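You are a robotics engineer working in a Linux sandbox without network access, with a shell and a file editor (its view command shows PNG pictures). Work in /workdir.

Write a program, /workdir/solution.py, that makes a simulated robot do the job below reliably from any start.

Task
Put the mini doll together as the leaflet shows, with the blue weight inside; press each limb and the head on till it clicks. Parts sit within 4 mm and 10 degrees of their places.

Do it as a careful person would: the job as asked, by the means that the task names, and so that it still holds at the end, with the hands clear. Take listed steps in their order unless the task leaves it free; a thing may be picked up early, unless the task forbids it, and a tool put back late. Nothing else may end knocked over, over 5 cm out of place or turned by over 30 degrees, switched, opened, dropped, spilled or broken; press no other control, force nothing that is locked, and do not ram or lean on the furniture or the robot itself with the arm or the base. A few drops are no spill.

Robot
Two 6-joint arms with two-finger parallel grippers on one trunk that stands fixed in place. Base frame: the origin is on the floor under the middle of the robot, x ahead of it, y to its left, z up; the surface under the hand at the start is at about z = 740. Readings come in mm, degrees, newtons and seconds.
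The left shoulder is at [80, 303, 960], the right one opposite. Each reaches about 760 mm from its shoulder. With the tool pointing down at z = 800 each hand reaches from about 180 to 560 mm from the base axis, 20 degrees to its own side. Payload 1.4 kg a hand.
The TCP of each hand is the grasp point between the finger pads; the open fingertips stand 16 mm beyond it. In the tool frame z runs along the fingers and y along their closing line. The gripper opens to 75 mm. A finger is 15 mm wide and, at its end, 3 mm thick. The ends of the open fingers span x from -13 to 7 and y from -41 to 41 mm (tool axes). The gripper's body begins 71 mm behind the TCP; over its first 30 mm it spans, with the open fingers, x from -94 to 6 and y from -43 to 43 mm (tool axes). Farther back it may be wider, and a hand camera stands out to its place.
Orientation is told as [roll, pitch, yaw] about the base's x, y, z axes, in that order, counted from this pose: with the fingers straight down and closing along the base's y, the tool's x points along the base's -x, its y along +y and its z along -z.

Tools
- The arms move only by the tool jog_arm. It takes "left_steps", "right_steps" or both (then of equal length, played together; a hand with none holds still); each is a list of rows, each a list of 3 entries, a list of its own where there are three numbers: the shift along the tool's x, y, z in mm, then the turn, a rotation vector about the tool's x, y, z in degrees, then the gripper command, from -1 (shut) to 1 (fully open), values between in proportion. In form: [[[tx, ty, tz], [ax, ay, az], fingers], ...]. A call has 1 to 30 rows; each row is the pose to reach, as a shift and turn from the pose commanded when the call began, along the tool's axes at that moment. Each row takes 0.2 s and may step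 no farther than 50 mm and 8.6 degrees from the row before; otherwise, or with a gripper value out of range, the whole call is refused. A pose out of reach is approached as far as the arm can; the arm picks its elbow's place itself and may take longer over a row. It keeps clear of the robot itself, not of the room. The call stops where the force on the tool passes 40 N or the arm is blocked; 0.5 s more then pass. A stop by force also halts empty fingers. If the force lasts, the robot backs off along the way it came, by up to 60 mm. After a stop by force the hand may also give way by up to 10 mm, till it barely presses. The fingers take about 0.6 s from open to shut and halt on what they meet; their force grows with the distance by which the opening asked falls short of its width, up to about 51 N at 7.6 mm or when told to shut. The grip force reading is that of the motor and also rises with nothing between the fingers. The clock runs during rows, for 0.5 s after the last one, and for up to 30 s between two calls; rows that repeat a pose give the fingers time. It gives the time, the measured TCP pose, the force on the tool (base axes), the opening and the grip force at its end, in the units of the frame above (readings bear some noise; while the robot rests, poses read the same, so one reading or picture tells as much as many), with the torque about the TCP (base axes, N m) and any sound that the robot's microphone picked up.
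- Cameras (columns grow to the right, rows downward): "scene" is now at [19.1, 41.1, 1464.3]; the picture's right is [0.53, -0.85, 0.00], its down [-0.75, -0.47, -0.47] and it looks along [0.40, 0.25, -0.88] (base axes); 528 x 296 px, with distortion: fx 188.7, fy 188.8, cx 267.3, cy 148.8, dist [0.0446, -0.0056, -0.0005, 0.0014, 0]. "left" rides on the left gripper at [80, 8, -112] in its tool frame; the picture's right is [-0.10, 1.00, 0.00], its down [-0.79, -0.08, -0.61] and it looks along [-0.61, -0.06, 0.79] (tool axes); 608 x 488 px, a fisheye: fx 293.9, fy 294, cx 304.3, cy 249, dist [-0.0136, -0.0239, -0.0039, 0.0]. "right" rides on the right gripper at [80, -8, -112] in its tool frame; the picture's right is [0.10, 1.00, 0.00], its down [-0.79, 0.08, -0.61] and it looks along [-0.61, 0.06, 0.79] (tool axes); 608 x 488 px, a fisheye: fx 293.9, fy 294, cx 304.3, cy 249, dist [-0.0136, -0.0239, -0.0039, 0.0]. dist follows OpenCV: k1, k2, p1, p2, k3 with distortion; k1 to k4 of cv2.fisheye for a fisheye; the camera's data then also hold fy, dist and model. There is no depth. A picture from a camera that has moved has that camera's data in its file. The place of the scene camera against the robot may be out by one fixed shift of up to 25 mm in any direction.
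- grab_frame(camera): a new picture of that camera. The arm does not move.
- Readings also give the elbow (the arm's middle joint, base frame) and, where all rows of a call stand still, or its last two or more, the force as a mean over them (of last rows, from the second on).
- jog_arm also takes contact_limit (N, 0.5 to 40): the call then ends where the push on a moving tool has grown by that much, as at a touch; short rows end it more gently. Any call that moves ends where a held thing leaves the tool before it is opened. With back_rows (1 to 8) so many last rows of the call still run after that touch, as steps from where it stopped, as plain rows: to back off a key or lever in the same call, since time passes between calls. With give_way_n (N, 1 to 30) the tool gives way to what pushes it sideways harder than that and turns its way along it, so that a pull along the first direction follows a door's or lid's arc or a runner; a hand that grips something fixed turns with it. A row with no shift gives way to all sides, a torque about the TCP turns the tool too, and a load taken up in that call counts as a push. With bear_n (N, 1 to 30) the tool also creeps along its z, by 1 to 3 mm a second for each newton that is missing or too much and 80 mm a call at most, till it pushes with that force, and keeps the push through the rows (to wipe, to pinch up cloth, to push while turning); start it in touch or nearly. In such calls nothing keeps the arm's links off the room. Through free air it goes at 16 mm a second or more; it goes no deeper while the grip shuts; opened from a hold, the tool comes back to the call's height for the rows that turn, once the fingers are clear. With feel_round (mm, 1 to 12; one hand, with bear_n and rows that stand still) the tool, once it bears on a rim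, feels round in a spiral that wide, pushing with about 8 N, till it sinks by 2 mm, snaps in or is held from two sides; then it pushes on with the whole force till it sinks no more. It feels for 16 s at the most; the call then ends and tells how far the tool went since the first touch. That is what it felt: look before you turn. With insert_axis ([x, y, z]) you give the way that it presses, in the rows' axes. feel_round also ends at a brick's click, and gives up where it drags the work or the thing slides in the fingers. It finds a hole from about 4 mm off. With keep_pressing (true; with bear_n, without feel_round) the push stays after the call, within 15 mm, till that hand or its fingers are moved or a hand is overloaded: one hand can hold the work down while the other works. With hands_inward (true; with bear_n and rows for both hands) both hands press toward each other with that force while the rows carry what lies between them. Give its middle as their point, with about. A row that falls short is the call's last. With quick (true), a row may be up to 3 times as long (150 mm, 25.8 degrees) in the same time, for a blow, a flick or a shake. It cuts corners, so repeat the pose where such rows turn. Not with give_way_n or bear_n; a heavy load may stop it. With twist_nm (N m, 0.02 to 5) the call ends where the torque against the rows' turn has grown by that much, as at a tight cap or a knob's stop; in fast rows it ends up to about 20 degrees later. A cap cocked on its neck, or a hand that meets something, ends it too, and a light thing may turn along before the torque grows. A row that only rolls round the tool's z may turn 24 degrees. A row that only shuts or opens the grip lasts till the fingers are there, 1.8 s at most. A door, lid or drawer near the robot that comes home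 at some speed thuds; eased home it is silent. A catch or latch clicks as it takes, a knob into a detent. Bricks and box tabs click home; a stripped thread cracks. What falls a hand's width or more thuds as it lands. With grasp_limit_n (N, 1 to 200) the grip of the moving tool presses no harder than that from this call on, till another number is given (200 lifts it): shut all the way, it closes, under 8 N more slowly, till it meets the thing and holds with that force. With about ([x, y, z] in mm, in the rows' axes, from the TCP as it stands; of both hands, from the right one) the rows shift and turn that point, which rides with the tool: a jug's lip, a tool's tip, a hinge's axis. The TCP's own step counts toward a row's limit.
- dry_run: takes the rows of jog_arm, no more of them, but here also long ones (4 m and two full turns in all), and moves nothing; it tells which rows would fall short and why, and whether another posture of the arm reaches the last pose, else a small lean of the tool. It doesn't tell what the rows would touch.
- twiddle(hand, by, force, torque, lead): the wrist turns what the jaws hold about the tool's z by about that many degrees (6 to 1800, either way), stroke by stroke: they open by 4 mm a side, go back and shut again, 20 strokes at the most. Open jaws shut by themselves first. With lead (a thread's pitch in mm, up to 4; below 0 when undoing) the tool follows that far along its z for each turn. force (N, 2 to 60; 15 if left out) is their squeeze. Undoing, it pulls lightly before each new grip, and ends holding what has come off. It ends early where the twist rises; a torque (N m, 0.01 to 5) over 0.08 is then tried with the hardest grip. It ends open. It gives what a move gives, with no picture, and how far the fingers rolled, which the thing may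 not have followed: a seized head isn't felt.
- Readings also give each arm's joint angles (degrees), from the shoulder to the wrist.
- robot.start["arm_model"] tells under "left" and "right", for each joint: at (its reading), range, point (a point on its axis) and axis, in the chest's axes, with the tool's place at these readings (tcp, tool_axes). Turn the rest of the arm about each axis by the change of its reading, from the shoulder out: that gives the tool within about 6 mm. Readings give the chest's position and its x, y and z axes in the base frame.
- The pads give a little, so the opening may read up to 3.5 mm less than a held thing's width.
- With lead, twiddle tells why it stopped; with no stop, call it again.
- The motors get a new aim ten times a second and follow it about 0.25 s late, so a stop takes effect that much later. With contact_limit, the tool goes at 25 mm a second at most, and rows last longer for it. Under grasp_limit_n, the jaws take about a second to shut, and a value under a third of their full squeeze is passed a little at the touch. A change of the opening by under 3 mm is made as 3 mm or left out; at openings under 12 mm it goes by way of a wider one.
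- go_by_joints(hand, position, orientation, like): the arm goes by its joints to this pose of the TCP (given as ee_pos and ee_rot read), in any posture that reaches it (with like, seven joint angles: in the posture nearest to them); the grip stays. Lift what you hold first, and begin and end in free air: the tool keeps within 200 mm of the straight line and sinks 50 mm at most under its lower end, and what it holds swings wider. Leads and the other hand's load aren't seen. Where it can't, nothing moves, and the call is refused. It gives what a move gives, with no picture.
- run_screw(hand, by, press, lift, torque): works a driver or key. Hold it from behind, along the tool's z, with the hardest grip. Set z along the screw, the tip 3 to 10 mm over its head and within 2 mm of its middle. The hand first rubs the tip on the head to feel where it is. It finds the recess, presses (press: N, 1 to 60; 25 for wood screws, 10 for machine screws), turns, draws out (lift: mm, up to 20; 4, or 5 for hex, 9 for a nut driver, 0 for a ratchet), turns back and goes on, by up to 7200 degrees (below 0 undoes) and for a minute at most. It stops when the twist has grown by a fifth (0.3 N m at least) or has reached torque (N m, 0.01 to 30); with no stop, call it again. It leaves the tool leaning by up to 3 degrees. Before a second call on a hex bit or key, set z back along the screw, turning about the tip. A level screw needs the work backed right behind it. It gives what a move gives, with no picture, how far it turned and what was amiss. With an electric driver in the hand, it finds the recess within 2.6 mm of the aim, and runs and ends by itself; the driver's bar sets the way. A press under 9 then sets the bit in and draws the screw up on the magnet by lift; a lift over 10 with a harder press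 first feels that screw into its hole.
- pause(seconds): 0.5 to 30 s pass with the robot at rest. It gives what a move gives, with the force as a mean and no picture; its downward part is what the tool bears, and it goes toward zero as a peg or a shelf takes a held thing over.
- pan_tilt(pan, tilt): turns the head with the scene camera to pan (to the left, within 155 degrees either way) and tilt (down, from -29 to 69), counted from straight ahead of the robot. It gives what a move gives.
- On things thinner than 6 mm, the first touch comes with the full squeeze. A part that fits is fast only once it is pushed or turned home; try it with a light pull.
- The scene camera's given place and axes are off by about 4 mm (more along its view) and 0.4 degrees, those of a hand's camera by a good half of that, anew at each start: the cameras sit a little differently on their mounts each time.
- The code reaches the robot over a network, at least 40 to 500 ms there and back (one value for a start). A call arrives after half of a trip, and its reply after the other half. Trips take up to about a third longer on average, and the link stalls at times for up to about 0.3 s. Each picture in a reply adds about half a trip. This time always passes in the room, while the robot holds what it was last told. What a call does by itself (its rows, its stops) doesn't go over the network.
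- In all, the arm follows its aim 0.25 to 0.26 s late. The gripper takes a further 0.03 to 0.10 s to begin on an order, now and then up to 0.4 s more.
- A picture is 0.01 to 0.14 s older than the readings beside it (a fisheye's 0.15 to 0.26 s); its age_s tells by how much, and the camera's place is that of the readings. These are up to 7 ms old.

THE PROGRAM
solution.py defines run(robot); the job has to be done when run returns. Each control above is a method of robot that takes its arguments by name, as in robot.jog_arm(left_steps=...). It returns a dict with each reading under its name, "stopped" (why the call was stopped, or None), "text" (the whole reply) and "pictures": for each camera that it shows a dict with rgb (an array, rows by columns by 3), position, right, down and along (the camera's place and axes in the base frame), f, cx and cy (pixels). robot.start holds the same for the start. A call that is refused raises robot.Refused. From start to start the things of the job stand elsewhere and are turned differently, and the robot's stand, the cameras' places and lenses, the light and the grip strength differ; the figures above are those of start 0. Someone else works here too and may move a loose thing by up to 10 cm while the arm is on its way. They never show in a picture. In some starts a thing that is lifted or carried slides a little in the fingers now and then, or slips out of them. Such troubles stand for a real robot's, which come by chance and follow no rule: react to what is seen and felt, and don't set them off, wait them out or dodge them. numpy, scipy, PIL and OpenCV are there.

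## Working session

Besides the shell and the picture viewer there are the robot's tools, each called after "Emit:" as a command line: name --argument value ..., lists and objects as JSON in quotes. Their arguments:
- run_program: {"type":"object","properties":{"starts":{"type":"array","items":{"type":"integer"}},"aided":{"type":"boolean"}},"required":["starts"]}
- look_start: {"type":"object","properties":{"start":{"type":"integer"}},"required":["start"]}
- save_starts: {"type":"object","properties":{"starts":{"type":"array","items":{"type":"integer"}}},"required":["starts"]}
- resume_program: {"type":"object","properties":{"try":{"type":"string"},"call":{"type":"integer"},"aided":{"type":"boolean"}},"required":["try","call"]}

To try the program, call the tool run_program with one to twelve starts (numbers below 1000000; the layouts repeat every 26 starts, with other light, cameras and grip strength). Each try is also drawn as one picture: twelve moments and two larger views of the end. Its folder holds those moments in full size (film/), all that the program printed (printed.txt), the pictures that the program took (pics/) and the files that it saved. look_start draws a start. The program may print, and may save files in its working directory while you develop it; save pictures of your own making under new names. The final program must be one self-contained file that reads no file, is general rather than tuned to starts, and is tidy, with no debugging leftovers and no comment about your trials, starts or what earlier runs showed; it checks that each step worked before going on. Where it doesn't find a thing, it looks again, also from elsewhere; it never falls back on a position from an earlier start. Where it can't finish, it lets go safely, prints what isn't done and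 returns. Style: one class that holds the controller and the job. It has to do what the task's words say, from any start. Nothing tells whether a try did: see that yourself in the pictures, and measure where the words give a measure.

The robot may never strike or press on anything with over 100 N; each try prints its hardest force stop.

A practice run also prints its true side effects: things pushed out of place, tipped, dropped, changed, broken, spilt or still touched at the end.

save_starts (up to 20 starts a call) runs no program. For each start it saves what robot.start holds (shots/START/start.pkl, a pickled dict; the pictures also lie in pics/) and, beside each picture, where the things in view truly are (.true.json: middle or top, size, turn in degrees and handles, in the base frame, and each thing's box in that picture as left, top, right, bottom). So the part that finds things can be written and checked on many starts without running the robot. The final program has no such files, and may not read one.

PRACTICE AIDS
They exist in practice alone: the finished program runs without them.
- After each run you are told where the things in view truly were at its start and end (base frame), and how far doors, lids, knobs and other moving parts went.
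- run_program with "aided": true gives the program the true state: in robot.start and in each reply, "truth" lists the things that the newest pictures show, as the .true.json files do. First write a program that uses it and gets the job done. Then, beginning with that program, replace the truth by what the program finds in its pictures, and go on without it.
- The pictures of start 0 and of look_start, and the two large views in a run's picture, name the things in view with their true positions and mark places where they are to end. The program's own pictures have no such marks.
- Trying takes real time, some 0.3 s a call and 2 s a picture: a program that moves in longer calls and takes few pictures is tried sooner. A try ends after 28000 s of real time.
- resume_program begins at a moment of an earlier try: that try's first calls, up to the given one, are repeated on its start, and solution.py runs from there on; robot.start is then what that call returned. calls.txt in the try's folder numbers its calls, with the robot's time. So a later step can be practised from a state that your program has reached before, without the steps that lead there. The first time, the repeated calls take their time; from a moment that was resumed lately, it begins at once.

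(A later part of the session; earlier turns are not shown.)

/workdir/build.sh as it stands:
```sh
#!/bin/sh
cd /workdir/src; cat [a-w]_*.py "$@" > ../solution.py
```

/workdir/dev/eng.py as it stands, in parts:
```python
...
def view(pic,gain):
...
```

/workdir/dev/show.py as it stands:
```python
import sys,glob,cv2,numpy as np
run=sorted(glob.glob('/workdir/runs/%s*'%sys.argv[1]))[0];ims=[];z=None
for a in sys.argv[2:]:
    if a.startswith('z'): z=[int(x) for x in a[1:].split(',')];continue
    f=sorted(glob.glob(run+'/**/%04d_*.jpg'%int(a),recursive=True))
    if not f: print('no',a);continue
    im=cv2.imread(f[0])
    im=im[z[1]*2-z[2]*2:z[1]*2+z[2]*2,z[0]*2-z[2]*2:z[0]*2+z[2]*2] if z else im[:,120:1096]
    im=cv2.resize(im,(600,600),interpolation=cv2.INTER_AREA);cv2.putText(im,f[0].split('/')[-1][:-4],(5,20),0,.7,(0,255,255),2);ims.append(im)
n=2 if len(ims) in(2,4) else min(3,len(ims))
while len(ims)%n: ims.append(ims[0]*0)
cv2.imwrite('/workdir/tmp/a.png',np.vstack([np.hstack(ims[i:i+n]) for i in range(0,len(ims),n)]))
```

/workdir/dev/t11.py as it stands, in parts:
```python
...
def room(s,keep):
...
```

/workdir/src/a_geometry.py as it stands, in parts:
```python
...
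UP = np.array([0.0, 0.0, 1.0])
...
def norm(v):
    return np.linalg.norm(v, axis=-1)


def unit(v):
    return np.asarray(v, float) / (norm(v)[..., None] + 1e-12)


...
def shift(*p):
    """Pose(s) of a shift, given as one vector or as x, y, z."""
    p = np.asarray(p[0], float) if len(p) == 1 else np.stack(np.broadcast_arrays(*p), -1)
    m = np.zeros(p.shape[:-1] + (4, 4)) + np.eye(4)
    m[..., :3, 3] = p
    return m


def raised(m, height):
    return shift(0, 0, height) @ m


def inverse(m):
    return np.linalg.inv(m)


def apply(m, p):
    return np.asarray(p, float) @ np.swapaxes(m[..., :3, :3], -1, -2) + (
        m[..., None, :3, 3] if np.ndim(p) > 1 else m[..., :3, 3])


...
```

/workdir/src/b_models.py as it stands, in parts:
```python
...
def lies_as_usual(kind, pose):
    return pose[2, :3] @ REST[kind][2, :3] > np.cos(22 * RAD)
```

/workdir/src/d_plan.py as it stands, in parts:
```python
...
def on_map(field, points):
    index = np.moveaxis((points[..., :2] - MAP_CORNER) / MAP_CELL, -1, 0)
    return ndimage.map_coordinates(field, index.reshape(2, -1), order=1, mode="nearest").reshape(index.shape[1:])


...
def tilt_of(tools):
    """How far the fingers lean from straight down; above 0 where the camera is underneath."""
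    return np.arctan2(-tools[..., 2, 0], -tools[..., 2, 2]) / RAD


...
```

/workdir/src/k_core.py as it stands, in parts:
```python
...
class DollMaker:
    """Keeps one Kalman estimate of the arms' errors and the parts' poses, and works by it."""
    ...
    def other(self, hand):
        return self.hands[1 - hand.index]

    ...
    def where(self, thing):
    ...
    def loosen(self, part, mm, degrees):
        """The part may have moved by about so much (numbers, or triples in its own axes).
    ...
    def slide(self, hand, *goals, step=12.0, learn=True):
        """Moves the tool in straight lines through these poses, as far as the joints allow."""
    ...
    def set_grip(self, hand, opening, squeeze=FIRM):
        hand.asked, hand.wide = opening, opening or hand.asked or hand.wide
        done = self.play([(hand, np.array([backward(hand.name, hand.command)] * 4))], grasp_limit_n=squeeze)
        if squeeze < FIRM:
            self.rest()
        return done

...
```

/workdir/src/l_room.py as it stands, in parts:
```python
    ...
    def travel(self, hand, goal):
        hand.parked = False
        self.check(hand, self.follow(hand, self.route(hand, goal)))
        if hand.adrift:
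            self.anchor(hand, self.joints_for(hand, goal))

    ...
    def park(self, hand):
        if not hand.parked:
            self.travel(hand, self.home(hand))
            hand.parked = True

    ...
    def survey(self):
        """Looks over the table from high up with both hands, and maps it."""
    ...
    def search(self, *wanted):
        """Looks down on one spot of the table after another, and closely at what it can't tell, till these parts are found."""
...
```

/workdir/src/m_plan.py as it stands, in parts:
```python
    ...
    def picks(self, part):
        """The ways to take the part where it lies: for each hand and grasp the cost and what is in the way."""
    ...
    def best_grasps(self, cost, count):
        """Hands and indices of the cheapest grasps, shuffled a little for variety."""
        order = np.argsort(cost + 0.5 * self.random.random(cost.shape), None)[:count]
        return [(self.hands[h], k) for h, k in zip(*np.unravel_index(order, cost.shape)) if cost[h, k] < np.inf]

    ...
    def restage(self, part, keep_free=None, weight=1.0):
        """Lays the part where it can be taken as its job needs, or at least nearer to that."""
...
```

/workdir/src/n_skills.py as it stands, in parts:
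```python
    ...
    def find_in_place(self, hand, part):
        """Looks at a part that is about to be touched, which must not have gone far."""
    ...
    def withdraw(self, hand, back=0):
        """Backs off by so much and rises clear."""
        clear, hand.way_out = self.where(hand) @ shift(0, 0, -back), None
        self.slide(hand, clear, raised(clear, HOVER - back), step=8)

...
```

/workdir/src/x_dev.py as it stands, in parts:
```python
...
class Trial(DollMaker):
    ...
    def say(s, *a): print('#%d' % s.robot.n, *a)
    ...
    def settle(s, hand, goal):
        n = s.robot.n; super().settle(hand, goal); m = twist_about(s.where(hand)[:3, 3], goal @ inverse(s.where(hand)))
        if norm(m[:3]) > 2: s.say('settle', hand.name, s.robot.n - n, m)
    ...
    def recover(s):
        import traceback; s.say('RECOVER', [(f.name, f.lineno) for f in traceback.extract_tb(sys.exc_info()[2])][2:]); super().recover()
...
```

```bash
cd /workdir/dev; sed -n '/#949 PICK/,$p' ../runs/070_start234/dbg/log.txt | cut -c1-160; sed -n 955,967p ../runs/070_start234/calls.txt; N=$(sed -n '/#949 PICK/,$p' ../runs/070_start234/dbg/log.txt | grep ' look ' | sed 's/#//; s/ .*//' | sed -n '3,6p'); python show.py 070_start234 z304,250,110 $N
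```

```text
#949 PICK left soother at [273.71 148.51 740.38   0.14   0.06  -0.63] tilt -32
#952 look left True head:0.90/88/1 leg:0.93/132/0 leg:1.05/106/0 lefta:0.82/43/0 right:0.94/84/0 sooth:0.98/79/3
#955 look left True torso:0.89/91/1 leg:1.00/137/0 leg:1.04/149/0 !lefta:0.89/20/0 sooth:0.99/97/0
#957 look left True torso:0.90/96/0 leg:0.96/154/0 leg:1.04/180/0 lefta:0.86/58/0 sooth:0.99/112/0
#960 look left True torso:0.89/94/0 leg:0.84/78/0 leg:1.00/192/0 lefta:0.74/84/0 sooth:1.01/120/0
Setback: the fingers missed the soother
#965 RECOVER [('step', 2352), ('assemble', 2505), ('assemble', 2254), ('pick', 2489), ('pick', 2063), ('grip', 2046)]
#969 JOB soother
#969 PICK left soother at [273.55 148.66 740.39   0.14   0.07  -0.65] tilt -32
#971 FORGET soother
#971 look left False torso:0.90/195/4 head:0.97/132/1 leg:0.94/57/0 !leg:1.08/20/0 lefta:0.90/33/0 right:0.93/75/0
#972 look left False torso:0.90/194/0 head:0.98/126/0 leg:0.89/61/0 !leg:1.07/20/0 lefta:0.91/35/0 right:0.93/75/0
Setback: the soother is not where it was
#972 RECOVER [('step', 2352), ('assemble', 2505), ('assemble', 2254), ('pick', 2489), ('pick', 2063), ('grip', 2037), ('find_in_place', 2022)]
Not fitted: soother
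955 2428.5 s grab_frame
956 2430.9 s jog_arm
957 2431.1 s grab_frame
958 2433.4 s jog_arm
959 2434.5 s pause
960 2434.7 s grab_frame
961 2436.7 s jog_arm
962 2438.3 s jog_arm
963 2441.5 s jog_arm
964 2442.6 s pause
965 2443.7 s pause
966 2444.8 s pause
967 2446.5 s jog_arm
```

View /workdir/tmp/a.png

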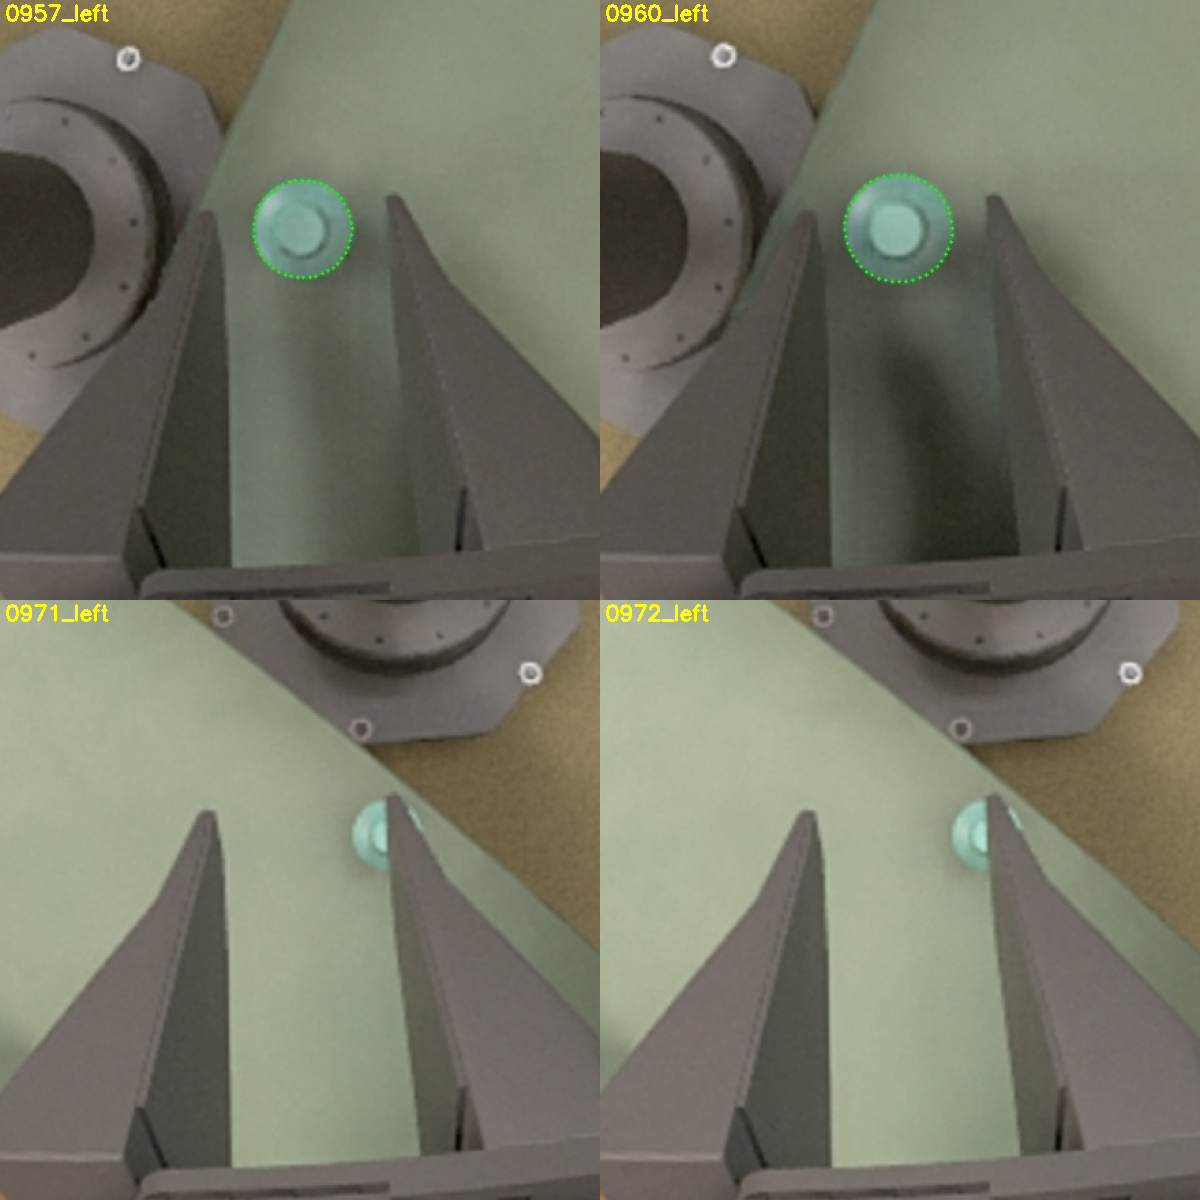

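```bash
cd /workdir; cat > src/x_soo.py <<'E'


class Soo(Trial):
    def look(s, hand, *w, **k): return DollMaker.look(s, hand, *w, **k)
    def snapshot(s, hand): return DollMaker.snapshot(s, hand)
    def true(s):
        t = [t for t in s.robot.truth if 'soother' in t['name']]
        return (np.array(t[0]['centre']), t[0].get('tilt')) if t else (np.zeros(3), -1)
    def run(s):
        s.survey(); p = s.soother; t0 = time.time(); n = 0
        while n < 54 and time.time() - t0 < 1500:
            try:
                if p.pose is None: s.search(p)
                p.last_seen = None
                if not lies_as_usual('soother', s.where(p)): s.say('TIPPED'); s.restage(p); continue
                g = s.picks(p); tilt = tilt_of(s.where(p) @ g.tools); want = (-24, -16, -32)[n // 6 % 3]
                cost = g.cost + 50 * g.blocked.any(-1) + 20 * ~g.firm + 3 * np.abs(tilt - want) / 8
                hand, k = s.best_grasps(cost, 1)[0]
                if cost.min() > 8 or on_map(s.room.edge, s.where(p)[None, :3, 3])[0] < 50: s.jobs = s.jobs[-1:]; s.restage(p); continue
                s.park(s.other(hand)); hand.asked = 32; s.travel(hand, raised(s.where(p) @ g.tools[k], 50)); s.find_in_place(hand, p)
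                for _ in range(6):
                    n += 1; squeeze = (3, 3, 8)[n % 3]
                    level = unit((s.where(p) @ g.tools[k])[:3, 0] * (1, 1, 0)); off = s.random.uniform(-3, 3) * level + s.random.uniform(-3, 3) * UP
                    goal = shift(off) @ s.where(p) @ g.tools[k]
                    s.slide(hand, raised(goal, 14), goal, step=4); s.look(hand, p); s.settle(hand, shift(off) @ s.where(p) @ g.tools[k]); s.look(hand, p)
                    T = s.where(hand); knob = apply(inverse(T) @ s.where(p), (0, 0, 11)); a = s.true()[0]
                    s.set_grip(hand, 0, squeeze); w = hand.opening; s.loosen(p, 2, 1); s.look(hand, p); b, tl = s.true()
                    s.say('TRY', 'sq', squeeze, 'tilt %.0f' % tilt_of(T), 'knob', knob, 'open %.1f' % w, 'moved', np.array([level @ (b - a), T[:3, 1] @ (b - a), (b - a)[2]]), 'tip', tl)
                    if w < 3 or norm(b - a) > 6: cv2.imwrite('dbg/miss%d.png' % s.robot.n, hand.view.rgb[..., ::-1])
                    s.set_grip(hand, 32); s.slide(hand, raised(s.where(hand), 22), step=6); s.loosen(p, (3, 3, 0.1), 0.1) if w > 3 else s.loosen(p, (10, 10, 0.1), 0.1); s.find_in_place(hand, p)
                s.withdraw(hand)
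            except Setback as e:
                print('Setback:', e); s.recover()
        print('end')


Trial = Soo
E
./build.sh x_dev.py x_soo.py; python -c "import solution"
```

```text
(no output)
```

Emit:
run_program --starts '[222,224,226,234]' --aided true

```text
start 222: the program ran to its end; ended at 1308 s after 944 calls; force stops 0; side effects: none; picture: runs/071_start222/film.png
truly, at the start (base frame, mm): mini doll torso middle [545.0, -193.0, 788.0], turned 166.0 degrees; body weight middle [744.0, 110.0, 781.0], turned -93.0 degrees; mini doll leg middle [498.0, 246.0, 758.0], turned 13.0 degrees; mini doll leg middle [524.0, 6.0, 758.0], turned -5.0 degrees; mini doll arm middle [625.0, 155.0, 750.0], turned 153.0 degrees; mini doll arm middle [703.0, -38.0, 750.0], turned 174.0 degrees; mini doll head middle [503.0, 100.0, 774.0], turned 76.0 degrees; magnetic soother middle [672.0, -137.0, 748.0], turned -150.0 degrees
truly, at the end (base frame, mm): mini doll torso middle [545.0, -193.0, 788.0], turned 166.0 degrees; body weight middle [744.0, 110.0, 781.0], turned -93.0 degrees; mini doll leg middle [498.0, 246.0, 758.0], turned 13.0 degrees; mini doll leg middle [539.0, 19.0, 758.0], turned -3.0 degrees; mini doll arm middle [625.0, 155.0, 750.0], turned 153.0 degrees; mini doll arm middle [703.0, -38.0, 750.0], turned 174.0 degrees; mini doll head middle [503.0, 100.0, 774.0], turned 76.0 degrees; magnetic soother middle [495.0, -17.0, 748.0], turned -92.0 degrees; pink baby t-shirt middle [633.0, -500.0, 742.0], its own corners (two of the hem, then the upper outer ends) [[466.0, -653.0, 742.0], [438.0, -385.0, 745.0], [699.0, -283.0, 743.0], [743.0, -699.0, 743.0]], the middle of its top edge [793.0, -483.0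, 742.0], 100% lying open
the soother has moved | end

start 224: the program ran to its end; ended at 1159 s after 807 calls; force stops 0; side effects: none; picture: runs/071_start224/film.png
truly, at the start (base frame, mm): mini doll torso middle [431.0, 127.0, 788.0], turned 46.0 degrees; body weight middle [495.0, 359.0, 781.0], turned -167.0 degrees; mini doll leg middle [435.0, 286.0, 758.0], turned 0.0 degrees; mini doll leg middle [457.0, -35.0, 758.0], turned 2.0 degrees; mini doll arm middle [601.0, 157.0, 750.0], turned -161.0 degrees; mini doll arm middle [581.0, -22.0, 750.0], turned -166.0 degrees; mini doll head middle [480.0, -130.0, 774.0], turned 32.0 degrees; magnetic soother middle [539.0, -234.0, 748.0], turned 139.0 degrees; pink baby t-shirt middle [533.0, -500.0, 742.0], its own corners (two of the hem, then the upper outer ends) [[366.0, -653.0, 742.0], [338.0, -385.0, 745.0], [599.0, -283.0, 743.0], [643.0, -699.0, 743.0]], the middle of its top edge [693.0, -483.0, 742.0], 100% lying open
truly, at the end (base frame, mm): mini doll torso middle [431.0, 127.0, 788.0], turned 46.0 degrees; body weight middle [495.0, 359.0, 781.0], turned -167.0 degrees; mini doll leg middle [435.0, 286.0, 758.0], turned 0.0 degrees; mini doll leg middle [457.0, -35.0, 758.0], turned 2.0 degrees; mini doll arm middle [601.0, 157.0, 750.0], turned -161.0 degrees; mini doll arm middle [581.0, -22.0, 750.0], turned -166.0 degrees; mini doll head middle [480.0, -130.0, 774.0], turned 32.0 degrees; magnetic soother middle [586.0, -161.0, 748.0], turned 136.0 degrees; leaflet middle [768.0, 29.0, 873.0], turned -94.0 degrees; pink baby t-shirt middle [533.0, -500.0, 742.0], its own corners (two of the hem, then the upper outer ends) [[366.0, -653.0, 742.0],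 [338.0, -385.0, 745.0], [599.0, -283.0, 743.0], [643.0, -699.0, 743.0]], the middle of its top edge [693.0, -483.0, 742.0], 100% lying open
 | end

start 226: the program ran to its end; ended at 1566 s after 1009 calls; force stops 0; side effects: none; picture: runs/071_start226/film.png
truly, at the start (base frame, mm): mini doll torso middle [493.0, 92.0, 788.0], turned -149.0 degrees; body weight middle [583.0, 181.0, 781.0], turned 20.0 degrees; mini doll leg middle [450.0, 218.0, 758.0], turned -5.0 degrees; mini doll leg middle [441.0, -7.0, 758.0], turned -18.0 degrees; mini doll arm middle [565.0, 271.0, 750.0], turned -180.0 degrees; mini doll arm middle [608.0, 60.0, 750.0], turned -164.0 degrees; mini doll head middle [542.0, -188.0, 774.0], turned 99.0 degrees; magnetic soother middle [526.0, 16.0, 748.0], turned 19.0 degrees
truly, at the end (base frame, mm): mini doll torso middle [493.0, 92.0, 788.0], turned -149.0 degrees; body weight middle [583.0, 181.0, 781.0], turned 20.0 degrees; mini doll leg middle [450.0, 218.0, 758.0], turned -5.0 degrees; mini doll leg middle [438.0, -9.0, 758.0], turned -16.0 degrees; mini doll arm middle [565.0, 271.0, 750.0], turned -180.0 degrees; mini doll arm middle [608.0, 60.0, 750.0], turned -164.0 degrees; mini doll head middle [542.0, -188.0, 774.0], turned 99.0 degrees; magnetic soother middle [496.0, -108.0, 748.0], turned -32.0 degrees; leaflet middle [798.0, 40.0, 873.0], turned -79.0 degrees; pink baby t-shirt middle [583.0, -500.0, 742.0], its own corners (two of the hem, then the upper outer ends) [[416.0, -653.0, 742.0], [388.0, -385.0, 745.0], [649.0, -283.0, 743.0], [693.0, -699.0, 743.0]], the middle of its top edge [743.0, -483.0, 742.0], 100% lying open
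the soother is not where it was; the soother has moved | end

start 234: the program crashed; ended at 882 s after 598 calls; force stops 0; side effects: none; picture: runs/071_start234/film.png
truly, at the start (base frame, mm): mini doll torso middle [356.0, 137.0, 788.0], turned 31.0 degrees; body weight middle [318.0, 423.0, 781.0], turned 127.0 degrees; mini doll leg middle [373.0, 279.0, 758.0], turned -21.0 degrees; mini doll leg middle [387.0, -19.0, 758.0], turned 19.0 degrees; mini doll arm middle [528.0, 319.0, 750.0], turned -172.0 degrees; mini doll arm middle [573.0, 56.0, 750.0], turned -159.0 degrees; mini doll head middle [477.0, 162.0, 774.0], turned -143.0 degrees; magnetic soother middle [275.0, 152.0, 748.0], turned -89.0 degrees
truly, at the end (base frame, mm): mini doll torso middle [356.0, 137.0, 788.0], turned 31.0 degrees; body weight middle [318.0, 423.0, 781.0], turned 127.0 degrees; mini doll leg middle [373.0, 279.0, 758.0], turned -21.0 degrees; mini doll leg middle [387.0, -19.0, 758.0], turned 19.0 degrees; mini doll arm middle [528.0, 319.0, 750.0], turned -172.0 degrees; mini doll arm middle [573.0, 56.0, 750.0], turned -159.0 degrees; mini doll head middle [476.0, 164.0, 774.0], turned -141.0 degrees; magnetic soother middle [488.0, 133.0, 748.0], turned 60.0 degrees; leaflet middle [783.0, 201.0, 873.0], turned -77.0 degrees
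 | #592 TRY sq 3 tilt -32 knob [ 1.12  0.26 10.24] open 11.5 moved [2.5  2.57 0.  ] tip 3
Traceback (most recent call last):
  File "solution.py", line 2517, in run
    try: Trial(robot).run()
         ~~~~~~~~~~~~~~~~^^
  File "solution.py", line 2539, in run
    if cost.min() > 8 or on_map(s.room.edge, s.where(p)[None, :3, 3])[0] < 50: s.jobs = s.jobs[-1:]; s.restage(p); continue
                                                                                                     ~~~~~~~~~^^^
  File "solution.py", line 1918, in restage
    if not self.move(part, poses, cost + np.minimum(weight * later, weight * 2 + middling + part.moves)):
           ~~~~~~~~~^^^^^^^^^^^^^^^^^^^^^^^^^^^^^^^^^^^^^^^^^^^^^^^^^^^^^^^^^^^^^^^^^^^^^^^^^^^^^^^^^^^^
  File "solution.py", line 1855, in move
    self.clear_away(self.parts[in_way.argmax()], np.vstack([balls, moved_balls(station, part.model.balls)]))
    ~~~~~~~~~~~~~~~^^^^^^^^^^^^^^^^^^^^^^^^^^^^^^^^^^^^^^^^^^^^^^^^^^^^^^^^^^^^^^^^^^^^^^^^^^^^^^^^^^^^^^^^^
  File "solution.py", line 1931, in clear_away
    self.restage(part, np.vstack([keep_free, lanes, moved_balls(site, self.footprint())]), 0.5)
    ~~~~~~~~~~~~^^^^^^^^^^^^^^^^^^^^^^^^^^^^^^^^^^^^^^^^^^^^^^^^^^^^^^^^^^^^^^^^^^^^^^^^^^^^^^^
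  File "solution.py", line 1915, in restage
    uses = np.min([self.uses(job, part, grasps).cost for job in self.jobs if job.kind == part.kind], 0)
ValueError: zero-size array to reduction operation minimum which has no identity
```

```bash
cd /workdir/dev; cat ../runs/071_*/dbg/log.txt | grep TRY > ../tmp/tries.txt; wc -l ../tmp/tries.txt; python - <<'E'
import re,numpy as np
R=[]
for l in open('/workdir/tmp/tries.txt'):
    v=[float(x) for x in re.findall(r'-?\d+\.?\d*',l.split('TRY')[1])]
    R.append(v)
R=np.array(R); np.set_printoptions(precision=1,suppress=True,linewidth=150)
t=R[:,1]*np.pi/180; x,z=R[:,2]-.5,R[:,4]-10
h=x*np.cos(t)-z*np.sin(t); up=-x*np.sin(t)-z*np.cos(t)
R=np.c_[R,h,up]
print('sq tilt knob(3) open moved(3) tip | ahead up')
bad=(R[:,5]<9.5)|(R[:,5]>13)|(np.abs(R[:,6])>3.5)
print(R[bad][np.argsort(R[bad][:,-1])]); print(len(R),bad.sum())
import cv2
im=np.full((600,600,3),255,np.uint8)
for r in R:
    c=(0,0,255) if r[5]<3 else (255,0,0) if r[5]>13 else (0,160,0)
    p=(int(300+r[-2]*40),int(300-r[-1]*40)); cv2.circle(im,p,4 if r[0]==3 else 7,c,-1 if r[0]==3 else 1); cv2.line(im,p,(p[0]+int(r[6]*6),p[1]),c,1)
cv2.line(im,(300,0),(300,600),(99,99,99)); cv2.line(im,(0,300),(600,300),(99,99,99)); cv2.imwrite('/workdir/tmp/a.png',im)
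E
ls ../runs/071_*/dbg/miss*
```

```text
198 ../tmp/tries.txt
sq tilt knob(3) open moved(3) tip | ahead up
[[  3.  -17.    0.2 ...   0.    0.8  -3.6]
 [  3.  -20.   -3.6 ...   0.   -3.1  -3.5]
 [  8.  -19.    0.4 ...   0.    1.   -3. ]
 ...
 [  3.  -16.   -0.9 ...   0.   -2.2   2.7]
 [  3.  -15.    3.1 ...   0.    1.9   2.9]
 [  3.  -16.    3.  ...   0.    1.8   2.9]]
198 102
../runs/071_start222/dbg/miss431.png
../runs/071_start224/dbg/miss195.png
../runs/071_start224/dbg/miss57.png
../runs/071_start224/dbg/miss783.png
../runs/071_start234/dbg/miss121.png
../runs/071_start234/dbg/miss152.png
../runs/071_start234/dbg/miss175.png
../runs/071_start234/dbg/miss297.png
../runs/071_start234/dbg/miss536.png
../runs/071_start234/dbg/miss89.png
```

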